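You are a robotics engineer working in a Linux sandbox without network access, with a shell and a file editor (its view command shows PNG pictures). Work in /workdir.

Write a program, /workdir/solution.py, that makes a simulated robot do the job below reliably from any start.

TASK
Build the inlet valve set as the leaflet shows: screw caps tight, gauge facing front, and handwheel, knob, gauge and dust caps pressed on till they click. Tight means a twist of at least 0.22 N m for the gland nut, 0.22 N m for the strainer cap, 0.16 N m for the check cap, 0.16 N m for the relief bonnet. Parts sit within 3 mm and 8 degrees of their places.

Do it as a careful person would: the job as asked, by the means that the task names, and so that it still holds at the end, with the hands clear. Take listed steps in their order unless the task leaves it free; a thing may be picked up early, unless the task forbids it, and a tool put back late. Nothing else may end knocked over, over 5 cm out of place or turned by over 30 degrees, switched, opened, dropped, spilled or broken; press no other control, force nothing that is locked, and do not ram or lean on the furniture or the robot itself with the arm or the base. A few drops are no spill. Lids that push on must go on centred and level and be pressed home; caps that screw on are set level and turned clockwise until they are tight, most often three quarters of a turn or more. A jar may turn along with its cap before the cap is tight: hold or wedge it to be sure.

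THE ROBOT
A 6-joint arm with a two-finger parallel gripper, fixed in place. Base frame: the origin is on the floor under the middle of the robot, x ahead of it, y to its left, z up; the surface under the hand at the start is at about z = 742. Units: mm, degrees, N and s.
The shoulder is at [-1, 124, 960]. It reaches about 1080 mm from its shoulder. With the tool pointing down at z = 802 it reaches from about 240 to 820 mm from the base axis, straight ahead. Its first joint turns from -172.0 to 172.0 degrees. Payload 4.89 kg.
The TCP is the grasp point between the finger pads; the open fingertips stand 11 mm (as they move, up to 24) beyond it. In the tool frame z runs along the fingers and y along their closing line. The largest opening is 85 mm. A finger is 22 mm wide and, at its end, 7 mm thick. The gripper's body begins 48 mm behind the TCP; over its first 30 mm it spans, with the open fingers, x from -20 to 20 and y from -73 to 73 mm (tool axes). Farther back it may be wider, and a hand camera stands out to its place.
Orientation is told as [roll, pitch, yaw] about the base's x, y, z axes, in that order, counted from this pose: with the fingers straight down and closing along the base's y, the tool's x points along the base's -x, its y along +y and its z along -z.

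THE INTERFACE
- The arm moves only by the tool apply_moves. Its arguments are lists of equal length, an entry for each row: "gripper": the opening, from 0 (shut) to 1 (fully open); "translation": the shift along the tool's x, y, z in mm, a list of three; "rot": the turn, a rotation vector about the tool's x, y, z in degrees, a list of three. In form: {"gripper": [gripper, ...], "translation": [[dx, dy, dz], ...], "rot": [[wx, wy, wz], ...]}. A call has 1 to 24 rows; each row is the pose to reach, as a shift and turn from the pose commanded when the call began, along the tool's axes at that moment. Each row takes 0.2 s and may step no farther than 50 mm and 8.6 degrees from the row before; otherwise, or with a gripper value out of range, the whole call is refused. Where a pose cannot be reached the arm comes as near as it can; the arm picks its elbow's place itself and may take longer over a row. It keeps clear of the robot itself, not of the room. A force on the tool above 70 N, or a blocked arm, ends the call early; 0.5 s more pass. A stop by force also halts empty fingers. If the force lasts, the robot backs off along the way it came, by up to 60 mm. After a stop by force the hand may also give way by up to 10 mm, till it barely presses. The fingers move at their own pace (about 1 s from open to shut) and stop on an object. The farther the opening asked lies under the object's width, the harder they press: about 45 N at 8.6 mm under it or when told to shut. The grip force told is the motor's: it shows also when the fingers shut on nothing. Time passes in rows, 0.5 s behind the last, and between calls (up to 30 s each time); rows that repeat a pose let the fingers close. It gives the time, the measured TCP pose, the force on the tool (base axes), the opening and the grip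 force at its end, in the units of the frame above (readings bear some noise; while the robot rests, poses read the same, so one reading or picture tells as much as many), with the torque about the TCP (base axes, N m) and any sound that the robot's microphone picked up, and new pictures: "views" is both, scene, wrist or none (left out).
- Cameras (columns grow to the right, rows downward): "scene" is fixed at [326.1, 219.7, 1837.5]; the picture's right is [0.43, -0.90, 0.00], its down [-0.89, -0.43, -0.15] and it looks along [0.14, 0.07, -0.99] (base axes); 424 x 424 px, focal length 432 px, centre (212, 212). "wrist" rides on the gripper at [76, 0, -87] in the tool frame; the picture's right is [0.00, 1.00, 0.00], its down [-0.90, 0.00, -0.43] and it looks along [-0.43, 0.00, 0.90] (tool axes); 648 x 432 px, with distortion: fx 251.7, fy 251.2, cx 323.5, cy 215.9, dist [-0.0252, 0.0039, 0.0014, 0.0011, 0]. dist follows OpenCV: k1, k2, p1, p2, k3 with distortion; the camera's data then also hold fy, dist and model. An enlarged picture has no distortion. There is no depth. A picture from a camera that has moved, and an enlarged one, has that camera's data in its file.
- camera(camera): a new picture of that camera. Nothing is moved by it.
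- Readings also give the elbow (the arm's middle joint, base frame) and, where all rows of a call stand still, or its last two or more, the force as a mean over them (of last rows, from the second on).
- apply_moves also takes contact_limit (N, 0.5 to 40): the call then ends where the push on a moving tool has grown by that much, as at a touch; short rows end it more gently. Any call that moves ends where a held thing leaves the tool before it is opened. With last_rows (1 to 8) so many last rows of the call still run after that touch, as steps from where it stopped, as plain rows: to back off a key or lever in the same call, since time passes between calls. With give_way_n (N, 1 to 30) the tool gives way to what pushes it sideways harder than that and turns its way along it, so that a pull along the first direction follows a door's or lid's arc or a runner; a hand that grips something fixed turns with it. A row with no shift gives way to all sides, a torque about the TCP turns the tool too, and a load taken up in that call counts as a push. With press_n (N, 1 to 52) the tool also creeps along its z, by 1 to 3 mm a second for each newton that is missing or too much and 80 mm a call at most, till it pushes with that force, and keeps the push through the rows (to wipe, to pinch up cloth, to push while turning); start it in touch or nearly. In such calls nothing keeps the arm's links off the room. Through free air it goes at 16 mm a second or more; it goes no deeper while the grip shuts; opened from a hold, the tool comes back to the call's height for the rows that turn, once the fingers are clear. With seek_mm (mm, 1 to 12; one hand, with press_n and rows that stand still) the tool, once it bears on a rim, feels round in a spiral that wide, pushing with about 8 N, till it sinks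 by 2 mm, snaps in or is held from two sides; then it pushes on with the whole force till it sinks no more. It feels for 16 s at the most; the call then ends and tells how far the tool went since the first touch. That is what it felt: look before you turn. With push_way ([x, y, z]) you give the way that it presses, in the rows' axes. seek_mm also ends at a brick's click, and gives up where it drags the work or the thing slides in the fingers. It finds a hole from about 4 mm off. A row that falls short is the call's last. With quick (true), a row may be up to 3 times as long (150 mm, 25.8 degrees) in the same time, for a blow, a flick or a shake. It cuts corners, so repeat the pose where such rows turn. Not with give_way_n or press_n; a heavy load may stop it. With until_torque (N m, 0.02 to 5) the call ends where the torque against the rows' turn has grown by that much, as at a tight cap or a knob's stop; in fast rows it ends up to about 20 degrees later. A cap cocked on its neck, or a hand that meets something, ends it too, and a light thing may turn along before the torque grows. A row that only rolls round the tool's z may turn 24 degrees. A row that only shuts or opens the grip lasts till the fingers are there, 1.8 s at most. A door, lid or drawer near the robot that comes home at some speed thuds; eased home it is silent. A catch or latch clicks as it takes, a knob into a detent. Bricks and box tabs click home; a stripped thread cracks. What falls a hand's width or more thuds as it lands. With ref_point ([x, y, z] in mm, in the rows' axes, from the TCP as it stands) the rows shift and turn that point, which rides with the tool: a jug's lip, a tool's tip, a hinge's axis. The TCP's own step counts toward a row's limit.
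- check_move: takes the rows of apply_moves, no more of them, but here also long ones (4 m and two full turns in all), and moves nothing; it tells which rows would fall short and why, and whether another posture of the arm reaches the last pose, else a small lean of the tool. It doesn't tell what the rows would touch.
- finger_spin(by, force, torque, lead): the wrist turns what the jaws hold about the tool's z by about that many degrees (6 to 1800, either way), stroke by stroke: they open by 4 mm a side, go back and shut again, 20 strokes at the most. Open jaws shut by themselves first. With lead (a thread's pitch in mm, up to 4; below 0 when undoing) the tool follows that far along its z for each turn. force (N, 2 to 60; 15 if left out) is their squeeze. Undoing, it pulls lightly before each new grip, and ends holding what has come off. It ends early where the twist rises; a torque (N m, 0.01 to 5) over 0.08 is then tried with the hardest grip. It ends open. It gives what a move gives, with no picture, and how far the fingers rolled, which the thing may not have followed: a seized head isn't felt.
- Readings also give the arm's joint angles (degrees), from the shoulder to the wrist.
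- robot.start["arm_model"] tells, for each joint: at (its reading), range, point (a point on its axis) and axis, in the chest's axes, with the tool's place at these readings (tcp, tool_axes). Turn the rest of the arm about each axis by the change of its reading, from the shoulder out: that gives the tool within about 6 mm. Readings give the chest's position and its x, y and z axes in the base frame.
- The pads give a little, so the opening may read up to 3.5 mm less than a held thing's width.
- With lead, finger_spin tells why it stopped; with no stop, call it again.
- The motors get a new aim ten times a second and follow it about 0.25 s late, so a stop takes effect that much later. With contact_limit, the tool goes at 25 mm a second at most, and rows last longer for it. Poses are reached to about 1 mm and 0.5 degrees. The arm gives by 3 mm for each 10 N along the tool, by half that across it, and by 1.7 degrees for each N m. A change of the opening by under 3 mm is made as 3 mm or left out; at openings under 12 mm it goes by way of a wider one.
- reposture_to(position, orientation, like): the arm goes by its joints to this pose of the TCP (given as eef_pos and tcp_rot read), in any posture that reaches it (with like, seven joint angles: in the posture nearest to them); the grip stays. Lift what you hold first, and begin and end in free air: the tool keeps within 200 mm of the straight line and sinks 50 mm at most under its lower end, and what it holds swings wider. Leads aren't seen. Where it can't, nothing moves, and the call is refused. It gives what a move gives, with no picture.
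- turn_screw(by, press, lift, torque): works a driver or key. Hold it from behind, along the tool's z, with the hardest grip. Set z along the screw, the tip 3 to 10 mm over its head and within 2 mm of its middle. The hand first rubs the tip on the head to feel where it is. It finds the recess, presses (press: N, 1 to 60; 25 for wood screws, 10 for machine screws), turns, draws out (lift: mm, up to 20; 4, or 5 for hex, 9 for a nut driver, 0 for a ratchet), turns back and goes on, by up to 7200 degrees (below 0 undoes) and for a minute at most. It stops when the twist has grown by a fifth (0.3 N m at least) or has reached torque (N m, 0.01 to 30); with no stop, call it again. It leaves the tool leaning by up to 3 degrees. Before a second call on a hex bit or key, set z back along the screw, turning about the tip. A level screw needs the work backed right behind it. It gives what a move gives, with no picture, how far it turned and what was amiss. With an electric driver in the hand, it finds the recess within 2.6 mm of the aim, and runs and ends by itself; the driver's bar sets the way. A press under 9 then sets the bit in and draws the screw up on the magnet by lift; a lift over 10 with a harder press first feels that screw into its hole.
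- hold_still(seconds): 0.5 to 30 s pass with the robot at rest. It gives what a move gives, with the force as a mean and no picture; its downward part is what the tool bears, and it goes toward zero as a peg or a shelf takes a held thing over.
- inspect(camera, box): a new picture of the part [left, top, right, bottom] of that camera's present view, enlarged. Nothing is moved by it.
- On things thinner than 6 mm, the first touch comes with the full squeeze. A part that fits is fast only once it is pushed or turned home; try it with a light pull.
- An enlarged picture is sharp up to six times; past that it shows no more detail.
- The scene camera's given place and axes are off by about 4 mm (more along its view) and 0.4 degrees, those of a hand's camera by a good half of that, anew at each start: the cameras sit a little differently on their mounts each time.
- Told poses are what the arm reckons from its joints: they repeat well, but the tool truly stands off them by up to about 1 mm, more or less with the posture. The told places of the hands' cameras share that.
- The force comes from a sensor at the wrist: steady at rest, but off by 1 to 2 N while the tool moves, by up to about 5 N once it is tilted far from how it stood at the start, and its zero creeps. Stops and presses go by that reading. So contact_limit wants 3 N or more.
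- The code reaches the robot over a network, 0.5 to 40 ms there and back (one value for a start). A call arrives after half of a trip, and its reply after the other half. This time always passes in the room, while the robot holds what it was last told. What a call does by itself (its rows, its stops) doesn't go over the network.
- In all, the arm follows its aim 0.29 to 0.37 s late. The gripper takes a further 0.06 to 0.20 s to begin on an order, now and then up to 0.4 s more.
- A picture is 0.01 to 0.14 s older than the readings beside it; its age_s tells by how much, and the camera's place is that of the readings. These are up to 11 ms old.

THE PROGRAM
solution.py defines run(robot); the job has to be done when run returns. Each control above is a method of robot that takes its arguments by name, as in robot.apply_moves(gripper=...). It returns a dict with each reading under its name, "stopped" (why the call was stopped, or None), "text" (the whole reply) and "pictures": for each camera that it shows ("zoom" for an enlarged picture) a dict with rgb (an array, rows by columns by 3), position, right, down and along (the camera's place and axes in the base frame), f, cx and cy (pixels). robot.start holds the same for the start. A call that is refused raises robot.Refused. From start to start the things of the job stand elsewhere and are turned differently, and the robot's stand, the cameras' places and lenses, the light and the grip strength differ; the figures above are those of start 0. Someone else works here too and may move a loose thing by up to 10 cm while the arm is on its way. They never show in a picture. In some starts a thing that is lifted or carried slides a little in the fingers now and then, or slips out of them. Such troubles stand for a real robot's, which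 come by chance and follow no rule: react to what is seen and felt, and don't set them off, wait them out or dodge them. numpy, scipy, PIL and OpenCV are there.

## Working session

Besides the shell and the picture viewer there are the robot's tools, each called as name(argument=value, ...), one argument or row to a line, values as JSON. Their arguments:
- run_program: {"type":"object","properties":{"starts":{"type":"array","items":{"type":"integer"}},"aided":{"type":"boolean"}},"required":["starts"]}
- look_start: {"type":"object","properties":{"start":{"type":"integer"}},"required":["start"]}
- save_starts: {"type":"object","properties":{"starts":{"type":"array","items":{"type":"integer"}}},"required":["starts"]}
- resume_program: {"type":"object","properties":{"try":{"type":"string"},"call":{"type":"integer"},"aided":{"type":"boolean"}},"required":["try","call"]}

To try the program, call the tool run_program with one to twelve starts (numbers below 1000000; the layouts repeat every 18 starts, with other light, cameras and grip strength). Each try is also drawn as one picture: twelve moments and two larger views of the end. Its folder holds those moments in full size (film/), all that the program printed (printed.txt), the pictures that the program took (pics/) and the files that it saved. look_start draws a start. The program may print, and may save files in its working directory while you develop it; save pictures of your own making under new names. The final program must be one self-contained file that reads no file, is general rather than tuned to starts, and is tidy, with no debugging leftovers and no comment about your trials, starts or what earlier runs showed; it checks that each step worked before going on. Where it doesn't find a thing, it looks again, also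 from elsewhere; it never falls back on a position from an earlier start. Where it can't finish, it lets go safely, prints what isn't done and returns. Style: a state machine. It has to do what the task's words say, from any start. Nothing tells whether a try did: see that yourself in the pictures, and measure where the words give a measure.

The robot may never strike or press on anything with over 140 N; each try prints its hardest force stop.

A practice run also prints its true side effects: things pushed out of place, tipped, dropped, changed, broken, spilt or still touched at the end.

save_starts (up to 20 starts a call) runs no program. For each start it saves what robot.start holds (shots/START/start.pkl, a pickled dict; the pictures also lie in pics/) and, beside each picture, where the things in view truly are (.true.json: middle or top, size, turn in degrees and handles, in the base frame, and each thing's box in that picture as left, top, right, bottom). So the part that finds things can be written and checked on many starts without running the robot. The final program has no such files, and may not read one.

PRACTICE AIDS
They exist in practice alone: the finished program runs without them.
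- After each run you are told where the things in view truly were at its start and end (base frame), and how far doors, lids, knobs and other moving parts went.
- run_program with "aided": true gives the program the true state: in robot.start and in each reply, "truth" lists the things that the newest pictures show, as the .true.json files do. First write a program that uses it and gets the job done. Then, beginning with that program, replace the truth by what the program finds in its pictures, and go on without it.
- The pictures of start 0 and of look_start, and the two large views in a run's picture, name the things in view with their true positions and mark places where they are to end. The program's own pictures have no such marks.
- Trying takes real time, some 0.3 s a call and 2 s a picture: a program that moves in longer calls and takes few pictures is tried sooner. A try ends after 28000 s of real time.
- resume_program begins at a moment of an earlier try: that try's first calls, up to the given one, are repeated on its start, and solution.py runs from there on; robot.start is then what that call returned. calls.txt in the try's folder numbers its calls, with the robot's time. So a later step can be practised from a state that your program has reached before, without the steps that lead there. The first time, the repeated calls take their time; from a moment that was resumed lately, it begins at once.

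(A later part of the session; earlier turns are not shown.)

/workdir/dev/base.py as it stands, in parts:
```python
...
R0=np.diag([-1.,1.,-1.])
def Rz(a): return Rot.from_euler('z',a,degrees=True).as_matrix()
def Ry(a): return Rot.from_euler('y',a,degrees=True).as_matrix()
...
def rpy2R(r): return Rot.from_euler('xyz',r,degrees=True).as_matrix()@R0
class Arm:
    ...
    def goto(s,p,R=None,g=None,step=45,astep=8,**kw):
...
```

```bash
cd /workdir; ls -R runs/003_start0; cat runs/003_start0/calls.txt; cut -c1-600 runs/003_start0/printed.txt
```

```text
runs/003_start0:
calls.txt
film
film.png
pics
printed.txt
solution.py

runs/003_start0/film:
00_0s.png
01_0s.png
02_0s.png
03_2s.png
04_2s.png
05_2s.png
06_2s.png
07_2s.png
08_2s.png
09_2s.png
10_2s.png
11_2s.png

runs/003_start0/pics:
000_scene.json
000_scene.png
000_wrist.json
000_wrist.png
001_scene.json
001_scene.png
001_wrist.json
001_wrist.png
002_zoom.json
002_zoom.png
003_zoom.json
003_zoom.png
004_zoom.json
004_zoom.png
005_zoom.json
005_zoom.png
1 2.1 s apply_moves
2 2.1 s inspect
3 2.2 s inspect
4 2.2 s inspect
5 2.3 s inspect
dict_keys(['stopped', 'text', 'time', 'eef_pos', 'tcp_rot', 'ft_force', 'ft_torque', 'finger_gap', 'grasp_force', 'joint angles', 'elbow', 'chest position', 'chest axes', 'truth', 'pictures', 'arm_model']) 3.13.15 (main, Aug  5 2026, 12:25:43) [GCC 15.3.0]
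[{'name': 'seat bush', 'centre': [219.0, 510.0, 750.0], 'size': [20.0, 20.0, 16.0], 'yaw': 3.0, 'tilt': 180, 'foot_top_z': [742.0, 758.0]}, {'name': 'tap spindle', 'centre': [367.0, 259.0, 751.0], 'size': [20.0, 20.0, 52.0], 'yaw': 106.0, 'tilt': 102, 'foot_top_z': [731.0, 770.0]}, {'name': 'strainer basket', 'centre': [570.0, 296.0, 771.0], 'size': [21.0, 21.0, 34.0], 'yaw': -130.0, 'tilt': 0, 'foot_top_z': [754.0, 788.0]}, {'name': 'fibre seal', 'centre': [449.0, 363.0, 766.0], 'size': [30.0, 30.0, 5.0], 'yaw': -56.0, 'tilt': 0, 'foot_top_z': [763.0, 768.0]}, {'name': 'fibre seal', 'centre':
time: 2.1
eef_pos: [629.8, 363.8, 1084.2]
tcp_rot: [0.2, -24.6, 33.9]
ft_force: [0.0, -0.2, 1.2]
ft_torque: [-0.01, 0.03, -0.01]
finger_gap: 85.2
grasp_force: 0.1
joint angles: [18.8, 12.5, 0.0, 94.0, 130.3, 83.6, -13.8]
elbow: [145.0, 36.0, 1375.1]
joints allow a turn about the tool's z of: [180.0, -160.0]
chest position: [0.3, -0.0, 960.1]
chest axes: [[1.0, -0.0001, 0.0], [0.0001, 1.0, 0.0001], [0.0, -0.0001, 1.0]]
dict_keys(['stopped', 'text', 'time', 'eef_pos', 'tcp_rot', 'ft_force', 'ft_torque', 'finger_gap', 'grasp_force', 'joint angles', 'elbow', "joints allow a turn about the tool's z of", 'chest position', 'chest axes', 'truth', 'pictures'])
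[{'name': 'seat bush', 'centre': [219.0, 510.0, 750.0], 'size': [20.0, 20.0, 16.0], 'yaw': 3.0, 'tilt': 180, 'foot_top_z': [742.0, 758.0]}, {'name': 'tap spindle', 'centre': [367.0, 259.0, 751.0], 'size': [20.0, 20.0, 52.0], 'yaw': 106.0, 'tilt': 102, 'foot_top_z': [731.0, 770.0]}, {'name': 'fibre seal', 'centre': [449.0, 363.0, 766.0], 'size': [30.0, 30.0, 5.0], 'yaw': -56.0, 'tilt': 0, 'foot_top_z': [763.0, 768.0]}, {'name': 'check poppet', 'centre': [415.0, 508.0, 771.0], 'size': [21.0, 21.0, 34.0], 'yaw': -102.0, 'tilt': 0, 'foot_top_z': [754.0, 788.0]}, {'name': 'check spring', 'centre': 
1.95 times; it has an f, cx and cy of its own
{'position': array([ 543.2,  304.9, 1130.5]), 'right': array([-0.5592,  0.829 ,  0.0023]), 'down': array([0.5318, 0.3566, 0.7681]), 'along': array([ 0.636 ,  0.4307, -0.6402]), 'f': 491.0, 'cx': 324.0, 'cy': 395.3, 'age_s': 0.022, 'rgb': (436, 648, 3)}
4.15 times; it has an f, cx and cy of its own
{'position': array([ 543.1,  304.9, 1130.5]), 'right': array([-0.5593,  0.829 ,  0.0022]), 'down': array([0.5313, 0.3564, 0.7686]), 'along': array([ 0.6364,  0.431 , -0.6397]), 'f': 1044.8, 'cx': 797.3, 'cy': 838.1, 'age_s': 0.039, 'rgb': (436, 648, 3)}
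0.96 times; it has an f, cx and cy of its own
{'position': array([ 543. ,  304.9, 1130.5]), 'right': array([-0.5593,  0.829 ,  0.0021]), 'down': array([0.5308, 0.3562, 0.769 ]), 'along': array([ 0.6368,  0.4312, -0.6392]), 'f': 241.2, 'cx': 325.2, 'cy': 219.5, 'age_s': 0.022, 'rgb': (436, 648, 3)}
1.93 times; it has an f, cx and cy of its own
{'position': array([ 326.1,  219.7, 1837.5]), 'right': array([ 0.4302, -0.9027,  0.    ]), 'down': array([-0.8922, -0.4252, -0.152 ]), 'along': array([ 0.1372,  0.0654, -0.9884]), 'f': 832.3, 'cx': 215.9, 'cy': 408.6, 'age_s': 0.032, 'rgb': (424, 424, 3)}
```

View /workdir/runs/003_start0/film.png

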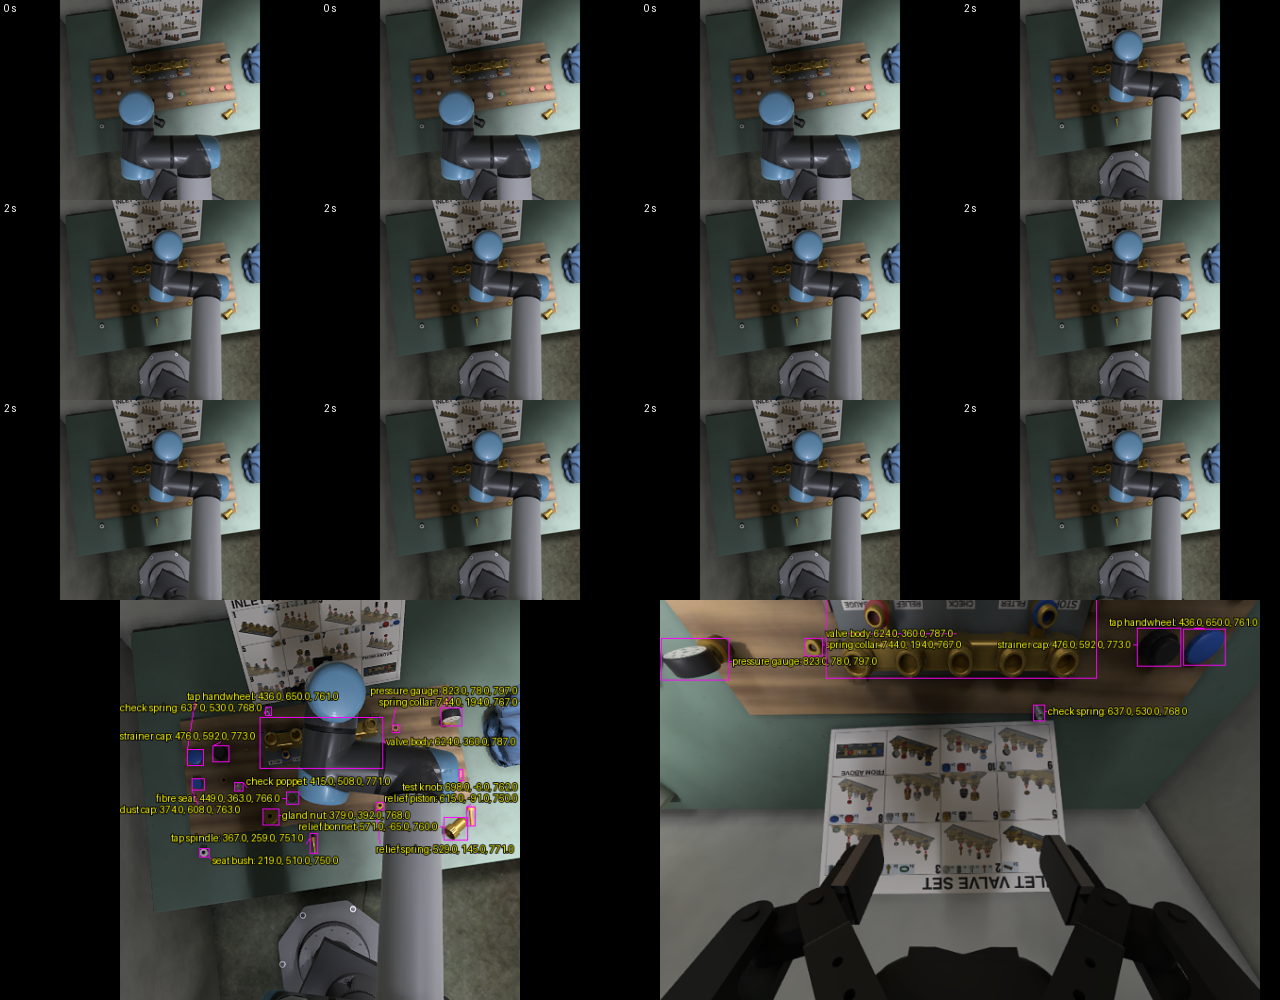

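```bash
cd /workdir; cat dev/base.py > solution.py; cat >> solution.py <<'E'
def run(robot):
    a=Arm(robot)
    B=Rz(-56); o=np.array([505,280,754.])
    W=lambda x,y,z:o+B@np.array([x,y,z])
    R=Rz(34)@Ry(-27)@R0
    r=a.goto(W(0,240,280),R,views='both')
    robot.hold_still(seconds=1)
    for j in range(3):
      for i in range(3):
        r=robot.inspect(camera='wrist',box=[120+i*125,50+j*85,120+i*125+135,50+j*85+90])
E
```

```text
(no output)
```

run_program(
  starts=[0],
  aided=true,
)

```text
start 0: the program ran to its end; ended at 4 s after 11 calls; force stops 0; side effects: none; picture: runs/004_start0/film.png
truly, at the start (base frame, mm): seat bush middle [219.0, 510.0, 750.0], turned 3.0 degrees; tap spindle middle [367.0, 259.0, 751.0], turned 106.0 degrees; strainer basket middle [570.0, 296.0, 771.0], turned -130.0 degrees; fibre seal middle [449.0, 363.0, 766.0], turned -56.0 degrees; fibre seal middle [561.0, 197.0, 766.0], turned -56.0 degrees; check poppet middle [415.0, 508.0, 771.0], turned -102.0 degrees; check spring middle [637.0, 530.0, 768.0], turned -78.0 degrees; relief piston middle [615.0, -91.0, 750.0], turned 83.0 degrees; relief spring middle [529.0, 145.0, 771.0], turned -175.0 degrees; spring collar middle [744.0, 194.0, 767.0], turned -56.0 degrees; gland nut middle [379.0, 392.0, 768.0], turned -17.0 degrees; tap handwheel middle [436.0, 650.0, 761.0], turned -56.0 degrees; strainer cap middle [476.0, 592.0, 773.0], turned -56.0 degrees; check cap middle [518.0, 257.0, 773.0], turned -55.0 degrees; relief bonnet middle [571.0, -65.0, 760.0], turned 126.0 degrees; test knob middle [698.0, -6.0, 762.0], turned -56.0 degrees
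truly, at the end (base frame, mm): seat bush middle [219.0, 510.0, 750.0], turned 3.0 degrees; tap spindle middle [367.0, 259.0, 751.0], turned 106.0 degrees; strainer basket middle [570.0, 296.0, 771.0], turned -130.0 degrees; fibre seal middle [449.0, 363.0, 766.0], turned -56.0 degrees; fibre seal middle [561.0, 197.0, 766.0], turned -56.0 degrees; check poppet middle [415.0, 508.0, 771.0], turned -102.0 degrees; check spring middle [637.0, 530.0, 768.0], turned -78.0 degrees; relief piston middle [615.0, -91.0, 750.0], turned 83.0 degrees; gland nut middle [379.0, 392.0, 768.0], turned -17.0 degrees; tap handwheel middle [436.0, 650.0, 761.0], turned -56.0 degrees; strainer cap middle [476.0, 592.0, 773.0], turned -56.0 degrees; check cap middle [518.0, 257.0, 773.0], turned -55.0 degrees; relief bonnet middle [571.0, -65.0, 760.0], turned 126.0 degrees; test knob middle [698.0, -6.0, 762.0], turned -56.0 degrees; pressure gauge middle [823.0, 78.0, 797.0], turned -56.0 degrees; dust cap middle [374.0, 608.0, 763.0], turned -56.0 degrees
```

```bash
cd /workdir; d=$(ls -d runs/*|tail -1); echo $d; python3 -c "
import cv2,numpy as np
ims=[cv2.imread(f'$d/pics/{i:03d}_zoom.png') for i in range(2,11)]
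m=np.vstack([np.hstack([x[:411,:600] for x in ims[r*3:r*3+3]]) for r in range(3)])[::-1,::-1]
cv2.imwrite('/tmp/a.png',np.clip(m*1.5,0,255))
"; ls $d/pics
```

```text
runs/004_start0
000_scene.json
000_scene.png
000_wrist.json
000_wrist.png
001_scene.json
001_scene.png
001_wrist.json
001_wrist.png
003_zoom.json
003_zoom.png
004_zoom.json
004_zoom.png
005_zoom.json
005_zoom.png
006_zoom.json
006_zoom.png
007_zoom.json
007_zoom.png
008_zoom.json
008_zoom.png
009_zoom.json
009_zoom.png
010_zoom.json
010_zoom.png
011_zoom.json
011_zoom.png[ WARN:0@0.009] global loadsave.cpp:275 findDecoder imread_('runs/004_start0/pics/002_zoom.png'): can't open/read file: check file path/integrity
Traceback (most recent call last):
  File "<string>", line 4, in <module>
    m=np.vstack([np.hstack([x[:411,:600] for x in ims[r*3:r*3+3]]) for r in range(3)])[::-1,::-1]
                            ~^^^^^^^^^^^
TypeError: 'NoneType' object is not subscriptable
```

View /tmp/a.png

```text
The path /tmp/a.png does not exist. Please provide a valid path.
```

```bash
cd /workdir; d=$(ls -d runs/*|tail -1); echo $d; python3 -c "
import cv2,numpy as np
ims=[cv2.imread(f'$d/pics/{i:03d}_zoom.png') for i in range(3,12)]
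m=np.vstack([np.hstack([x[:400,:590] for x in ims[r*3:r*3+3]]) for r in range(3)])[::-1,::-1]
cv2.imwrite('/tmp/a.png',np.clip(m*1.5,0,255).astype('uint8'))
"
```

```text
runs/004_start0
```

View /tmp/a.png

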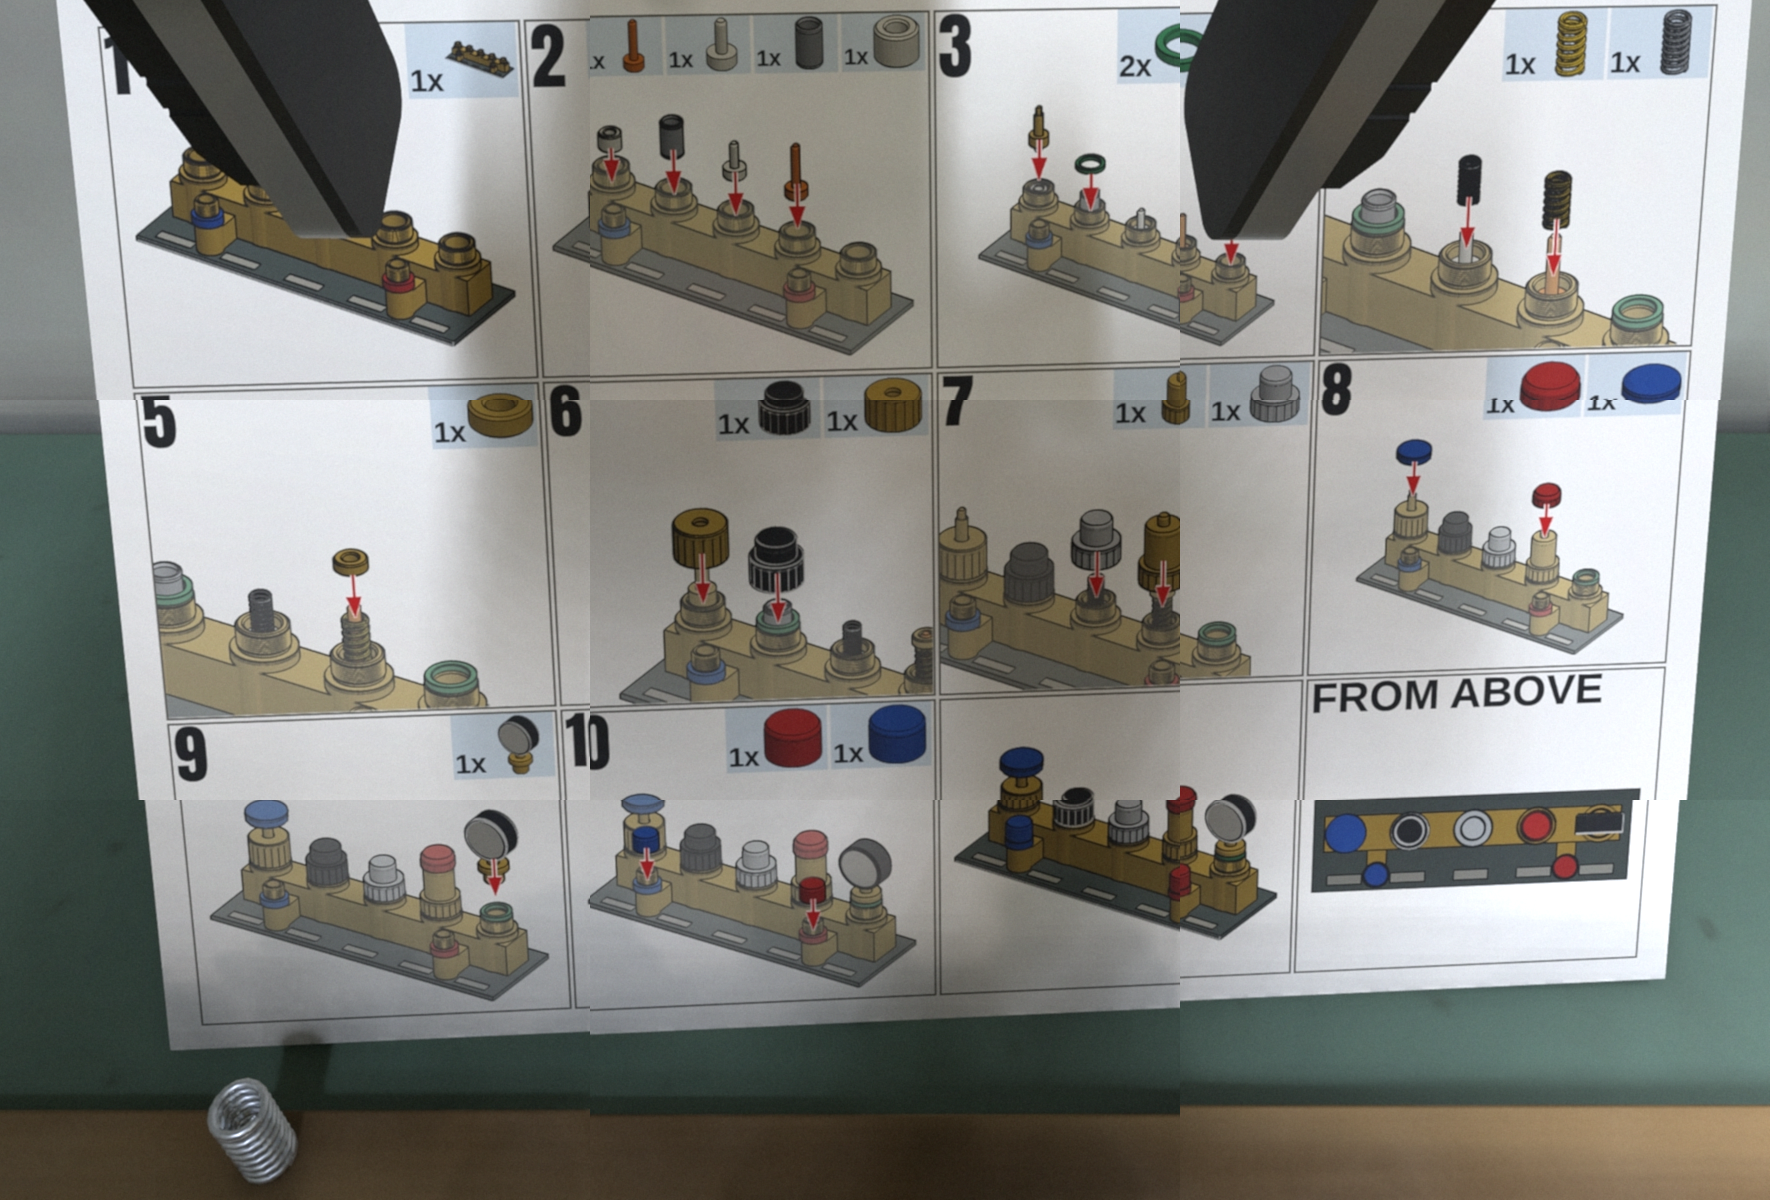

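```bash
cd /workdir; cat >> dev/base.py <<'E'
CAMP=np.array([76.,0,-87])
def proj(pic,P):
    d=np.asarray(P,float)-pic['position']
    z=d@pic['along']; x=d@pic['right']/z; y=d@pic['down']/z
    if 'dist' in pic:
        k1,k2,p1,p2,k3=pic['dist']; r2=x*x+y*y; k=1+k1*r2+k2*r2*r2
        x,y=x*k+2*p1*x*y+p2*(r2+2*x*x),y*k+p1*(r2+2*y*y)+2*p2*x*y
    return np.stack([pic['cx']+pic['f']*x,pic['cy']+pic.get('fy',pic['f'])*y],-1)
def wristcam(a):
    s=a.r.start; w=s['pictures']['wrist']; Rs=rpy2R(s['tcp_rot']); D=rpy2R(a.last['tcp_rot'])@Rs.T
    c=dict(w); c['position']=np.array(a.last['eef_pos'])+D@(w['position']-np.array(s['eef_pos']))
    for k in('right','down','along'): c[k]=D@w[k]
    return c
def zoom(a,P,size):
    c=wristcam(a); u,v=proj(c,P); h=max(35,size/2*c['f']/((P-c['position'])@c['along']))
    box=[max(0,u-1.5*h),max(0,v-h),min(648,u+1.5*h),min(432,v+h)]
    return a.r.inspect(camera='wrist',box=[int(round(b)) for b in box])
def view(a,P,yaw,tilt,dist,off=0):
    R=Rz(yaw)@Ry(-tilt)@R0
    d=R@np.array([-np.sin(np.radians(off)),0,np.cos(np.radians(off))])
    p=np.asarray(P)-d*dist-R@CAMP
    a.goto(p,R); a.last=a.r.hold_still(seconds=0.5)
E
cat dev/base.py > solution.py; cat >> solution.py <<'E'
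def run(robot):
    a=Arm(robot)
    T=robot.start['truth']
    s=[np.array(t['centre']) for t in T if t['name']=='fibre seal']
    o=(s[0]+s[1])/2; o[2]=745; d=s[1]-s[0]; yaw=np.degrees(np.arctan2(d[1],d[0])); B=Rz(yaw)
    W=lambda x,y,z:o+B@np.array([x,y,z])
    L=[(t['name'],np.array(t['centre']),max(t['size'])*1.4) for t in T]
    L+=[('port%d'%i,W(-128+64*i,160,55),60) for i in range(5)]
    L+=[('gauge',W(345,150,43),100),('bluecap',W(-345,75,9),40),('redcap',W(270,0,9),40),('old',W(200,0,9),45),('nb',W(-96,112,45),50),('nr',W(96,112,45),50),('body',W(0,143,30),260)]
    L.sort(key=lambda l:(B.T@(l[1]-o))[0])
    out=[]
    for tilt,off,dist in((0,0,200),(40,28,330)):
        for n,P,sz in L:
            view(a,P,yaw+90,tilt,dist if n!='body' else 350,off)
            r=zoom(a,P,sz)
            out.append((n,tilt,r['pictures']['zoom'],r.get('truth'),a.last['eef_pos'],a.last['tcp_rot']))
        L=L[::-1]
    pickle.dump(out,open('close.pkl','wb'))
E
python3 -c "
import numpy as np
from dev.base import *
R=Ry(-40)@R0; d=R@np.array([-np.sin(np.radians(28)),0,np.cos(np.radians(28))]); print(-d*330-R@CAMP, -d*330)"
```

```text
[-191.82877229   -0.          105.82616761] [-305.97067201   -0.          123.62017583]
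```

run_program(
  starts=[1],
  aided=true,
)

```text
start 1: the program ran to its end; ended at 145 s after 168 calls; force stops 0; side effects: none; picture: runs/005_start1/film.png
truly, at the start (base frame, mm): seat bush middle [492.0, 191.0, 753.0], turned -60.0 degrees; tap spindle middle [451.0, 299.0, 771.0], turned 68.0 degrees; strainer basket middle [463.0, 362.0, 762.0], turned -48.0 degrees; fibre seal middle [505.0, 282.0, 757.0], turned -53.0 degrees; fibre seal middle [624.0, 122.0, 757.0], turned -53.0 degrees; check poppet middle [458.0, 254.0, 762.0], turned -116.0 degrees; check spring middle [654.0, 473.0, 759.0], turned -77.0 degrees; relief piston middle [593.0, 158.0, 771.0], turned -129.0 degrees; relief spring middle [553.0, 124.0, 762.0], turned -80.0 degrees; spring collar middle [807.0, 127.0, 758.0], turned -53.0 degrees; gland nut middle [319.0, 465.0, 759.0], turned -95.0 degrees; tap handwheel middle [478.0, 568.0, 752.0], turned -53.0 degrees; strainer cap middle [520.0, 512.0, 764.0], turned -53.0 degrees; check cap middle [539.0, 219.0, 764.0], turned -130.0 degrees; relief bonnet middle [596.0, -139.0, 751.0], turned -70.0 degrees; test knob middle [771.0, -74.0, 753.0], turned -53.0 degrees
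truly, at the end (base frame, mm): seat bush middle [492.0, 191.0, 753.0], turned -60.0 degrees; tap spindle middle [451.0, 299.0, 771.0], turned 68.0 degrees; strainer basket middle [463.0, 362.0, 762.0], turned -48.0 degrees; fibre seal middle [505.0, 282.0, 757.0], turned -53.0 degrees; fibre seal middle [624.0, 122.0, 757.0], turned -53.0 degrees; check poppet middle [458.0, 254.0, 762.0], turned -116.0 degrees; check spring middle [654.0, 473.0, 759.0], turned -77.0 degrees; relief piston middle [593.0, 158.0, 771.0], turned -129.0 degrees; relief spring middle [553.0, 124.0, 762.0], turned -80.0 degrees; spring collar middle [807.0, 127.0, 758.0], turned -53.0 degrees; gland nut middle [319.0, 465.0, 759.0], turned -95.0 degrees; tap handwheel middle [478.0, 568.0, 752.0], turned -53.0 degrees; strainer cap middle [520.0, 512.0, 764.0], turned -53.0 degrees; check cap middle [539.0, 219.0, 764.0], turned -130.0 degrees; relief bonnet middle [596.0, -139.0, 751.0], turned -70.0 degrees; test knob middle [771.0, -74.0, 753.0], turned -53.0 degrees
```

```bash
cd /workdir; ls runs/005_start1; df -h . /tmp; cat > /tmp/v.py <<'E'
import pickle,cv2,numpy as np
out=pickle.load(open('runs/005_start1/close.pkl','rb'))
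seen={}
for o in out:
    for t in o[3] or []: seen[(t['name'],tuple(t['centre']))]=t
for k,t in seen.items():
    if k[0] not in 'seat bush tap spindle strainer basket check poppet check spring relief piston relief spring gland nut': print(t)
for tilt in (0,40):
    ims=[]
    for n,t,p,*_ in out:
        if t!=tilt: continue
        im=np.ascontiguousarray(p['rgb'][::-1,::-1,::-1][2:434,108:540]); im=cv2.resize(im,(280,280),interpolation=cv2.INTER_AREA)
        im=(255*(im/255.)**0.75).astype('uint8')
        cv2.putText(im,n,(3,15),0,0.5,(255,255,255),1); ims.append(im)
    while len(ims)%7: ims.append(ims[0]*0)
    cv2.imwrite(f'/tmp/c{tilt}.png',np.vstack([np.hstack(ims[i:i+7]) for i in range(0,len(ims),7)]))
E
python3 /tmp/v.py
```

```text
calls.txt
close.pkl
film
film.png
pics
printed.txt
solution.py
Filesystem      Size  Used Avail Use% Mounted on
/dev/vda        252G  1.5G   80G   2% /
/dev/vda        252G  1.5G   80G   2% /
{'name': 'fibre seal', 'centre': [505.0, 282.0, 757.0], 'size': [30.0, 30.0, 5.0], 'yaw': -53.0, 'tilt': 0, 'foot_top_z': [754.0, 759.0]}
{'name': 'fibre seal', 'centre': [624.0, 122.0, 757.0], 'size': [30.0, 30.0, 5.0], 'yaw': -53.0, 'tilt': 0, 'foot_top_z': [754.0, 759.0]}
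{'name': 'spring collar', 'centre': [807.0, 127.0, 758.0], 'size': [19.0, 19.0, 8.0], 'yaw': -53.0, 'tilt': 0, 'foot_top_z': [754.0, 762.0]}
{'name': 'tap handwheel', 'centre': [478.0, 568.0, 752.0], 'size': [41.0, 41.0, 14.0], 'yaw': -53.0, 'tilt': 0, 'foot_top_z': [745.0, 759.0]}
{'name': 'strainer cap', 'centre': [520.0, 512.0, 764.0], 'size': [39.0, 39.0, 37.0], 'yaw': -53.0, 'tilt': 0, 'foot_top_z': [745.0, 782.0]}
{'name': 'check cap', 'centre': [539.0, 219.0, 764.0], 'size': [39.0, 39.0, 38.0], 'yaw': -130.0, 'tilt': 0, 'foot_top_z': [745.0, 784.0]}
{'name': 'relief bonnet', 'centre': [596.0, -139.0, 751.0], 'size': [39.0, 39.0, 63.0], 'yaw': -70.0, 'tilt': 98, 'foot_top_z': [724.0, 778.0]}
{'name': 'test knob', 'centre': [771.0, -74.0, 753.0], 'size': [33.0, 33.0, 16.0], 'yaw': -53.0, 'tilt': 0, 'foot_top_z': [745.0, 761.0]}
```

View /tmp/c0.png

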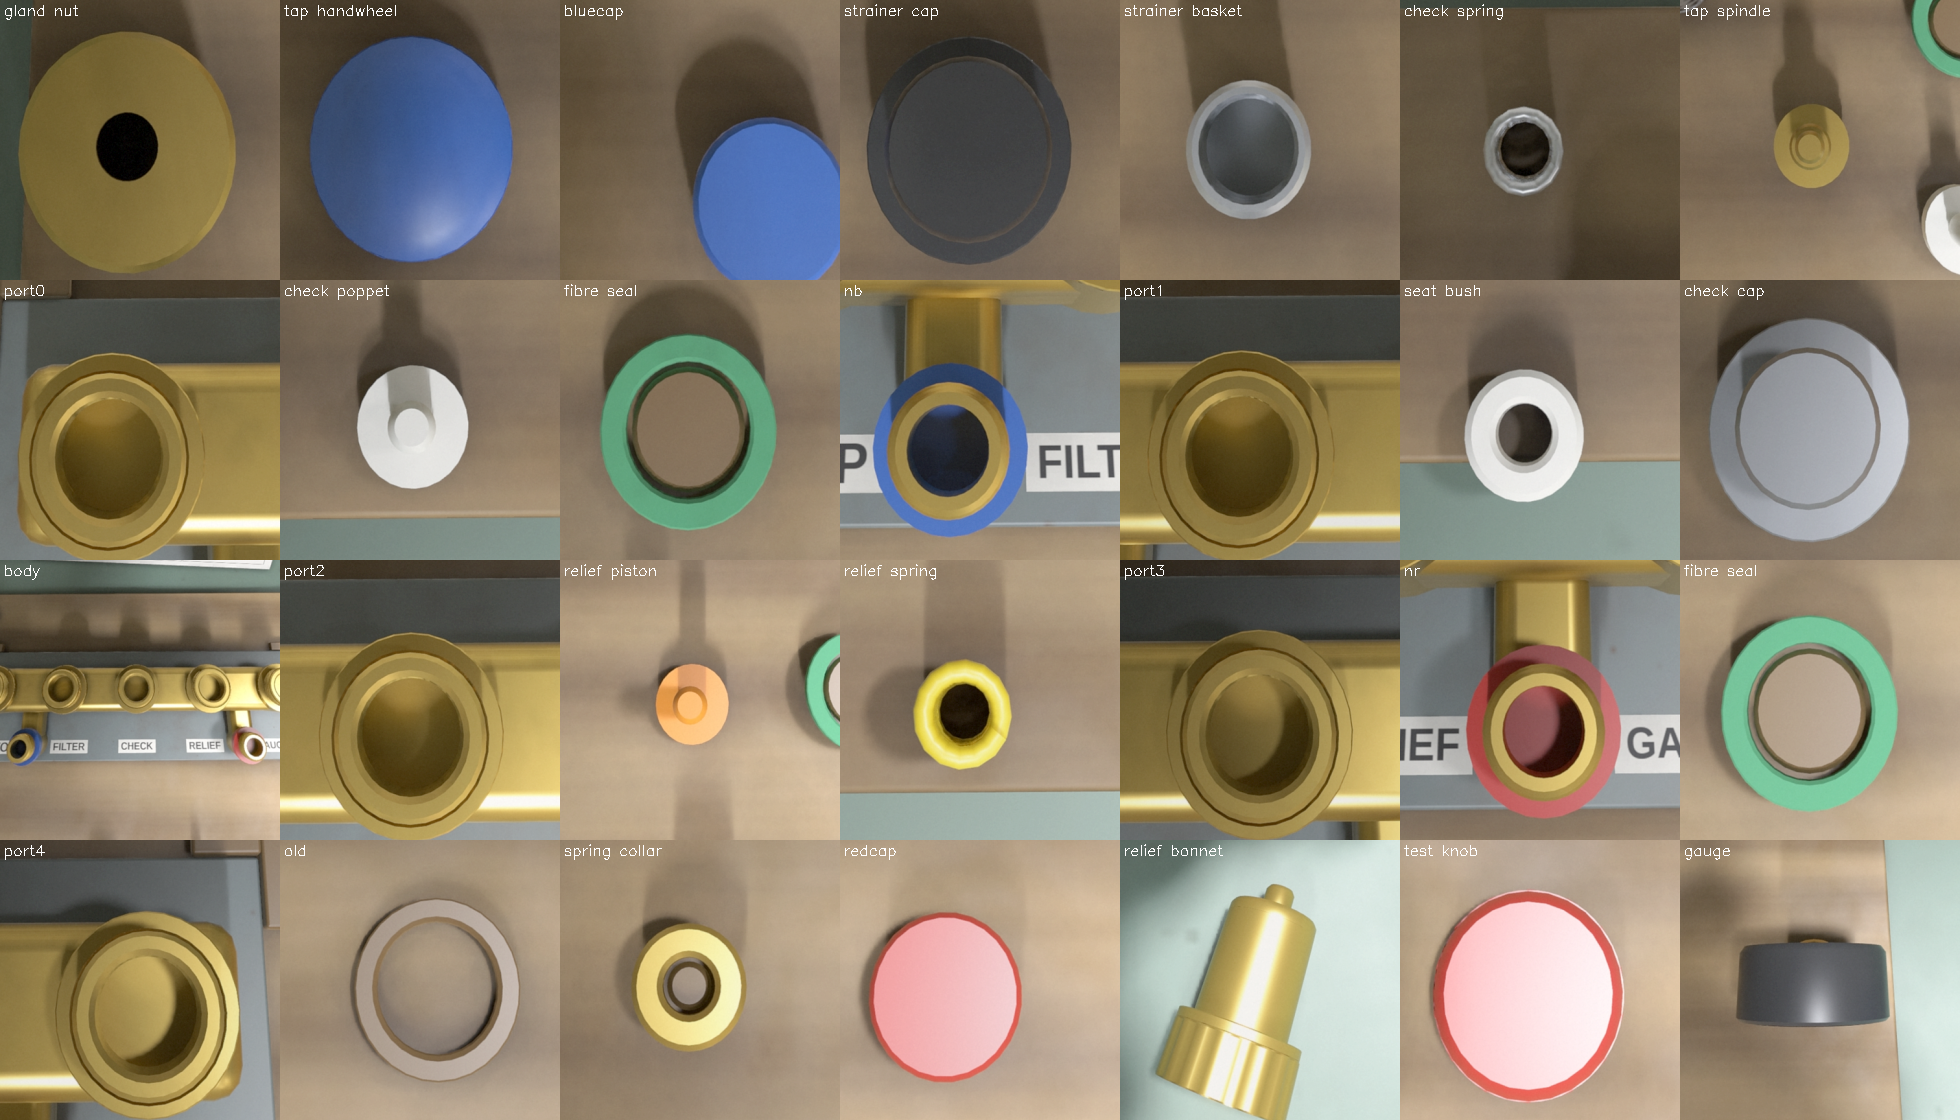

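View /tmp/c40.png

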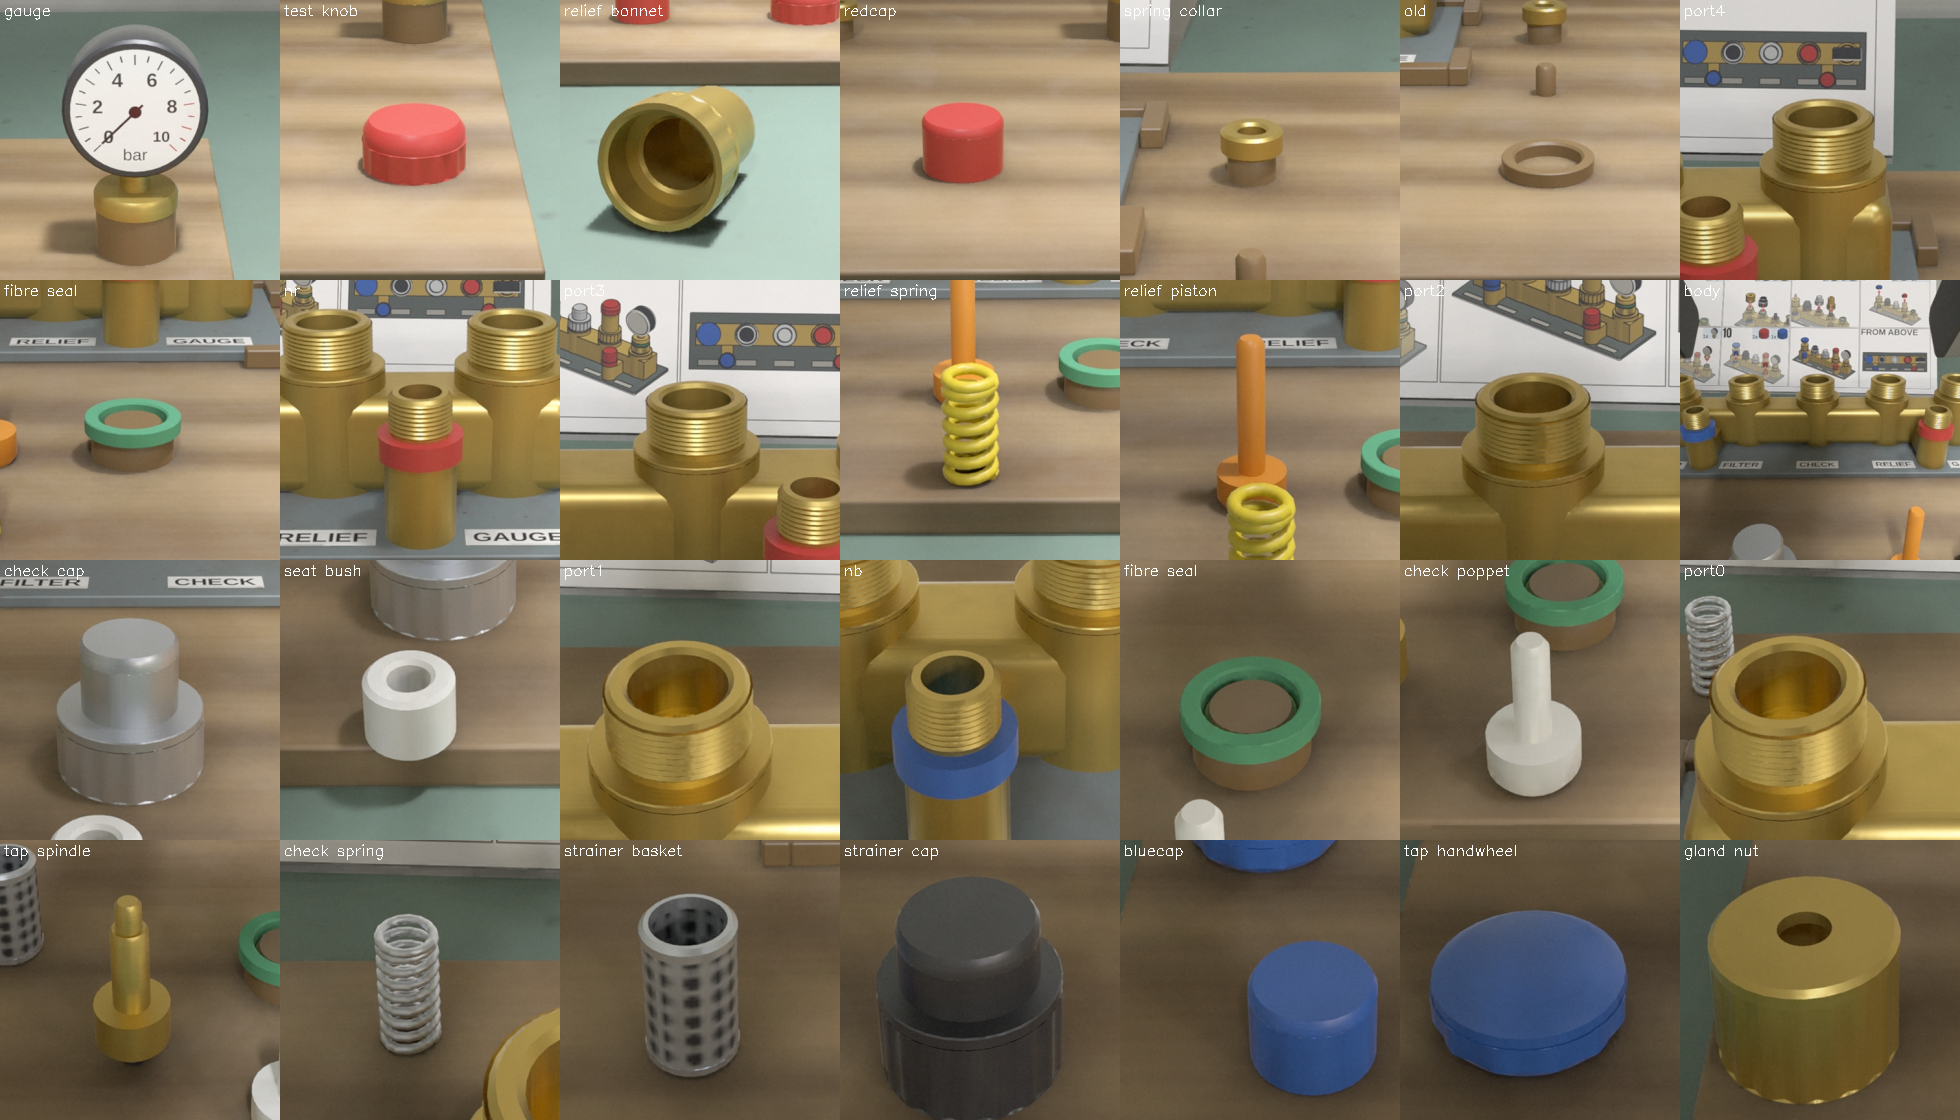

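```bash
cd /workdir; cat > /tmp/v2.py <<'E'
import pickle,cv2,numpy as np,sys
sys.path.insert(0,'.')
from dev.base import *
out=pickle.load(open('runs/005_start1/close.pkl','rb'))
T=out[0][3]
import json
T=json.load(open('shots/1/pics/000_scene.true.json'))['things']
s=[np.array(t['centre']) for t in T if t['name']=='fibre seal']
o=(s[0]+s[1])/2; o[2]=745; d=s[1]-s[0]; yaw=np.degrees(np.arctan2(d[1],d[0])); B=Rz(yaw)
for n,t,p,tr,e,r in out:
    if t==40: print(n,np.round(B.T@(p['position']-o)),e,r)
for i in range(18):
    T=json.load(open(f'shots/{i}/pics/000_scene.true.json'))['things']
    s=[np.array(t['centre']) for t in T if t['name']=='fibre seal']
    o=(s[0]+s[1])/2; o[2]-=11.5; d=s[1]-s[0]; yaw=np.degrees(np.arctan2(d[1],d[0])); B=Rz(yaw)
    print(i,round(yaw,1),'base',np.round(B.T@(-o))[:2],' '.join('%s%s'%(t['name'].split()[-1][:4],tuple(int(v) for v in np.round(B.T@(t['centre']-o))[:2])) for t in T if 'seal' not in t['name']).replace(', ',','))
E
python3 /tmp/v2.py; cat runs/005_start1/printed.txt | head
```

```text
gauge [ 345. -155.  166.] [736.9, -100.0, 893.4] [-0.1, -40.0, 36.6]
test knob [ 345. -303.  131.] [617.9, -187.5, 858.6] [-0.1, -39.9, 36.7]
relief bonnet [ 293. -483.  129.] [442.9, -253.8, 856.0] [-0.1, -39.9, 36.7]
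redcap [ 271. -305.  132.] [571.9, -129.3, 859.8] [-0.1, -40.0, 36.6]
spring collar [ 205. -155.  136.] [653.5, 12.7, 863.7] [-0.1, -40.0, 36.7]
old [ 200. -305.  132.] [530.0, -72.8, 859.5] [-0.1, -39.9, 36.7]
port4 [ 129. -145.  178.] [615.7, 80.2, 905.8] [-0.1, -40.0, 36.7]
fibre seal [ 100. -305.  135.] [470.6, 7.8, 862.8] [-0.1, -39.9, 36.7]
nr [  97. -193.  168.] [557.7, 77.1, 895.8] [-0.1, -40.0, 36.7]
port3 [  64. -145.  178.] [576.9, 131.3, 905.2] [-0.1, -40.0, 36.7]
relief spring [  58. -314.  148.] [437.5, 35.7, 875.8] [-0.1, -39.9, 36.7]
relief piston [  55. -262.  157.] [477.7, 69.4, 884.6] [-0.1, -40.0, 36.7]
port2 [   2. -100.  186.] [576.6, 208.8, 913.4] [-0.1, -40.0, 36.7]
body [   2. -134.  169.] [548.6, 188.1, 896.7] [-0.1, -40.0, 36.6]
check cap [ -22. -247.  153.] [444.4, 140.5, 880.5] [-0.1, -40.0, 36.7]
seat bush [ -22. -247.  153.] [444.4, 140.5, 880.5] [-0.1, -40.0, 36.7]
port1 [-51. -22. 200.] [606.6, 298.0, 927.6] [-0.1, -40.0, 36.7]
nb [-83. -70. 190.] [549.3, 294.7, 917.6] [-0.1, -40.0, 36.7]
fibre seal [ -88. -182.  158.] [457.6, 231.6, 885.1] [-0.1, -40.0, 36.7]
check poppet [ -92. -225.  161.] [420.4, 209.4, 888.3] [-0.1, -40.0, 36.7]
port0 [-114.  -10.  199.] [578.5, 355.1, 926.3] [-0.1, -40.0, 36.6]
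tap spindle [-132. -203.  170.] [413.5, 254.4, 897.7] [-0.1, -40.0, 36.7]
check spring [-150.   62.  159.] [615.8, 427.9, 886.1] [-0.1, -40.0, 36.6]
strainer basket [-175. -156.  161.] [425.3, 317.5, 888.7] [-0.1, -40.0, 36.6]
strainer cap [-262.  -22.  163.] [481.7, 467.0, 891.0] [0.0, -40.0, 36.6]
bluecap [-331.  -95.  153.] [381.3, 478.5, 880.8] [0.0, -40.0, 36.6]
tap handwheel [-331.  -21.  151.] [440.3, 523.3, 878.7] [0.0, -40.0, 36.6]
gland nut [-343. -210.  158.] [281.3, 419.9, 885.6] [0.0, -40.0, 36.6]
0 -56.0 base [ -50. -575.] bush(-351,-108) spin(-60,-126) bask(23,63) popp(-239,53) spri(-133,249) pist(369,-116) spri(125,-56) coll(205,150) nut(-163,-42) hand(-345,150) cap(-275,150) cap(26,-2) bonn(323,-138) knob(345,0)
1 -53.4 base [-175. -574.] bush(-34,-65) spin(-146,-33) bask(-189,14) popp(-105,-54) spri(-164,234) pist(52,-3) spri(56,-56) coll(205,150) nut(-358,-40) hand(-345,149) cap(-275,149) cap(-29,-10) bonn(292,-178) knob(345,1)
2 -77.3 base [ -44. -476.] bush(-410,-44) spin(-197,-94) bask(-95,218) popp(-266,93) spri(-216,50) pist(162,-53) spri(210,-90) coll(205,149) nut(-87,-68) hand(-345,151) cap(-275,151) cap(0,0) bonn(161,6) knob(345,-1)
3 -53.9 base [-102. -673.] bush(-378,-82) spin(-175,-127) bask(-26,221) popp(-98,-58) spri(-137,228) pist(227,77) spri(288,91) coll(205,150) nut(-269,-91) hand(-346,149) cap(-276,150) cap(0,0) bonn(160,58) knob(344,0)
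4 -53.3 base [-105. -659.] bush(-297,-65) spin(-229,38) bask(-219,112) popp(-52,-37) spri(-180,32) pist(373,-92) spri(181,56) coll(205,150) nut(-145,-92) hand(-345,150) cap(-274,150) cap(24,-3) bonn(372,83) knob(345,1)
5 -38.1 base [-162. -538.] bush(3,-69) spin(-237,-92) bask(-130,47) popp(-54,-3) spri(-88,46) pist(296,-61) spri(88,-42) coll(204,150) nut(-385,-88) hand(-345,148) cap(-275,148) cap(0,-1) bonn(317,81) knob(351,-18)
6 -38.3 base [ -31. -538.] bush(-103,-53) spin(-149,-50) bask(-54,220) popp(-290,-50) spri(-17,237) pist(165,-93) spri(100,-90) coll(205,149) nut(-367,12) hand(-344,151) cap(-275,150) cap(-49,-18) bonn(350,95) knob(364,-2)
7 -40.4 base [ -36. -478.] bush(-268,-48) spin(-376,62) bask(-47,50) popp(-131,-100) pist(71,45) spri(198,-31) coll(205,150) nut(-261,28) hand(-345,150) cap(-256,138) cap(-14,-7) bonn(252,114) knob(344,0) gaug(345,150)
8 -52.7 base [ -43. -488.] bush(-227,-20) spin(-434,94) bask(17,248) popp(-400,-54) spri(-47,54) pist(127,-83) spri(293,41) coll(204,150) nut(-337,-39) hand(-346,149) cap(-254,145) cap(-1,0) bonn(58,-77) knob(345,0)
9 -54.6 base [-116. -600.] bush(-176,-54) spin(-229,-67) bask(26,231) popp(-254,82) spri(15,59) pist(225,74) spri(70,61) coll(205,151) nut(-290,32) hand(-361,137) cap(-275,149) cap(0,0) bonn(253,-50) knob(345,1)
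10 -47.6 base [-199. -617.] bush(-347,-52) spin(-179,-81) bask(-214,22) popp(-317,8) spri(-18,62) pist(138,-63) spri(262,-97) coll(205,151) nut(-277,-58) hand(-346,149) cap(-275,149) cap(0,0) bonn(150,46) knob(330,13)
11 -35.7 base [-174. -503.] bush(-28,-84) spin(-373,-61) bask(-143,66) popp(-275,101) spri(-60,215) pist(444,-35) spri(62,-22) coll(206,150) nut(-307,-48) hand(-344,150) cap(-274,150) cap(1,0) bonn(271,137) knob(339,12)
12 -32.6 base [-135. -554.] bush(-358,35) spin(-157,-86) bask(-98,225) popp(-375,-111) spri(-47,34) pist(328,-118) spri(339,66) coll(206,149) nut(-257,-43) hand(-345,150) cap(-275,151) cap(0,0) bonn(160,-117) knob(345,-1)
13 -59.3 base [-118. -510.] bush(-233,-44) spin(-434,-62) bask(-131,231) popp(-149,-96) spri(-26,74) pist(137,-115) spri(254,-89) coll(205,151) nut(-303,-89) hand(-345,149) cap(-275,149) cap(-15,-7) bonn(253,97) knob(345,1)
14 -48.9 base [-195. -627.] bush(-371,-107) spin(-240,52) bask(-10,57) popp(-246,9) spri(74,228) pist(149,-119) spri(106,-49) coll(205,150) nut(-82,-68) hand(-345,149) cap(-275,149) cap(0,0) bonn(299,-88) knob(345,0)
15 -44.4 base [ -53. -570.] bush(-266,2) spin(-303,-59) bask(-141,56) popp(-418,95) spri(-206,150) pist(67,-98) spri(195,106) coll(205,150) nut(-56,-87) hand(-346,150) cap(-255,149) cap(-44,-13) bonn(163,-35) knob(345,0)
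16 -41.3 base [-115. -618.] bush(-220,-92) spin(-309,96) bask(-192,235) popp(-399,-9) spri(-218,200) pist(38,-85) spri(365,-64) coll(205,150) nut(-329,-31) hand(-345,150) cap(-275,149) cap(20,-8) bonn(227,-151) knob(345,0)
17 -59.3 base [-109. -610.] bush(-74,-95) spin(-280,-48) bask(-52,32) popp(-139,-50) spri(-129,67) pist(172,-43) spri(272,-89) coll(205,150) nut(-340,-34) hand(-357,153) cap(-275,150) cap(15,-16) bonn(375,-60) knob(345,0)
```

```bash
cd /workdir; cat > /tmp/v3.py <<'E'
import pickle,cv2,numpy as np,sys,json
sys.path.insert(0,'.')
from dev.base import *
out=pickle.load(open('runs/005_start1/close.pkl','rb'))
T=json.load(open('shots/1/pics/000_scene.true.json'))['things']
s=[np.array(t['centre']) for t in T if t['name']=='fibre seal']
o=(s[0]+s[1])/2; o[2]=745; d=s[1]-s[0]; yaw=np.degrees(np.arctan2(d[1],d[0])); B=Rz(yaw)
W=lambda x,y,z:o+B@np.array([x,y,z])
P={t['name']:np.array(t['centre'][:2]+[745.]) for t in T}
P['fibre seal']=W(100,0,0)
P.update(gauge=W(345,150,0),redcap=W(275,0,0),port3=W(65,160,20),nr=W(97,112,10),bluecap=W(-345,75,0))
def rect(n,S=9,w=24,h=58):
    p=[x[2] for x in out if x[0]==n and x[1]==40][0]
    c=P[n]; v=c-p['position']; el=np.degrees(np.arctan2(-v[2],np.hypot(*v[:2]))); v[2]=0; v/=np.linalg.norm(v); e=np.array([v[1],-v[0],0])
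    X,Z=np.meshgrid(np.arange(-w*S,w*S)/S,h-np.arange((h+12)*S)/S)
    uv=proj(p,c+X[...,None]*e+Z[...,None]*np.array([0,0,1.])).astype('float32')
    im=cv2.remap(p['rgb'][...,::-1].copy(),uv[...,0],uv[...,1],cv2.INTER_CUBIC); g=im.copy()
    for x in range(-w//5*5,w,5): cv2.line(g,((x+w)*S,0),((x+w)*S,9999),(255,255,255) if x%10 else (255,0,255),1)
    for z in range(-10,h,5):
        cv2.line(g,(0,(h-z)*S),(9999,(h-z)*S),(255,255,255) if z%10 else (255,0,255),1)
    im=cv2.addWeighted(im,.7,g,.3,0)
    for z in range(-10,h,10): cv2.putText(im,str(z),(0,(h-z)*S),0,.45,(255,255,255),1)
    cv2.putText(im,n+' el%.0f'%el,(40,15),0,.5,(255,255,255),1)
    return im
cv2.imwrite('/tmp/a.png',np.vstack([np.hstack([rect(n) for n in r]) for r in(['tap spindle','relief piston','check poppet','check cap'],['strainer cap','port3','nr','test knob'])]))
cv2.imwrite('/tmp/b.png',np.hstack([rect('gauge',9,30,98),np.vstack([np.hstack([rect(n,9,24,43) for n in r]) for r in(['tap handwheel','fibre seal','spring collar'],['relief spring','check spring','strainer basket'])])]))
E
python3 /tmp/v3.py
```

```text
(no output)
```

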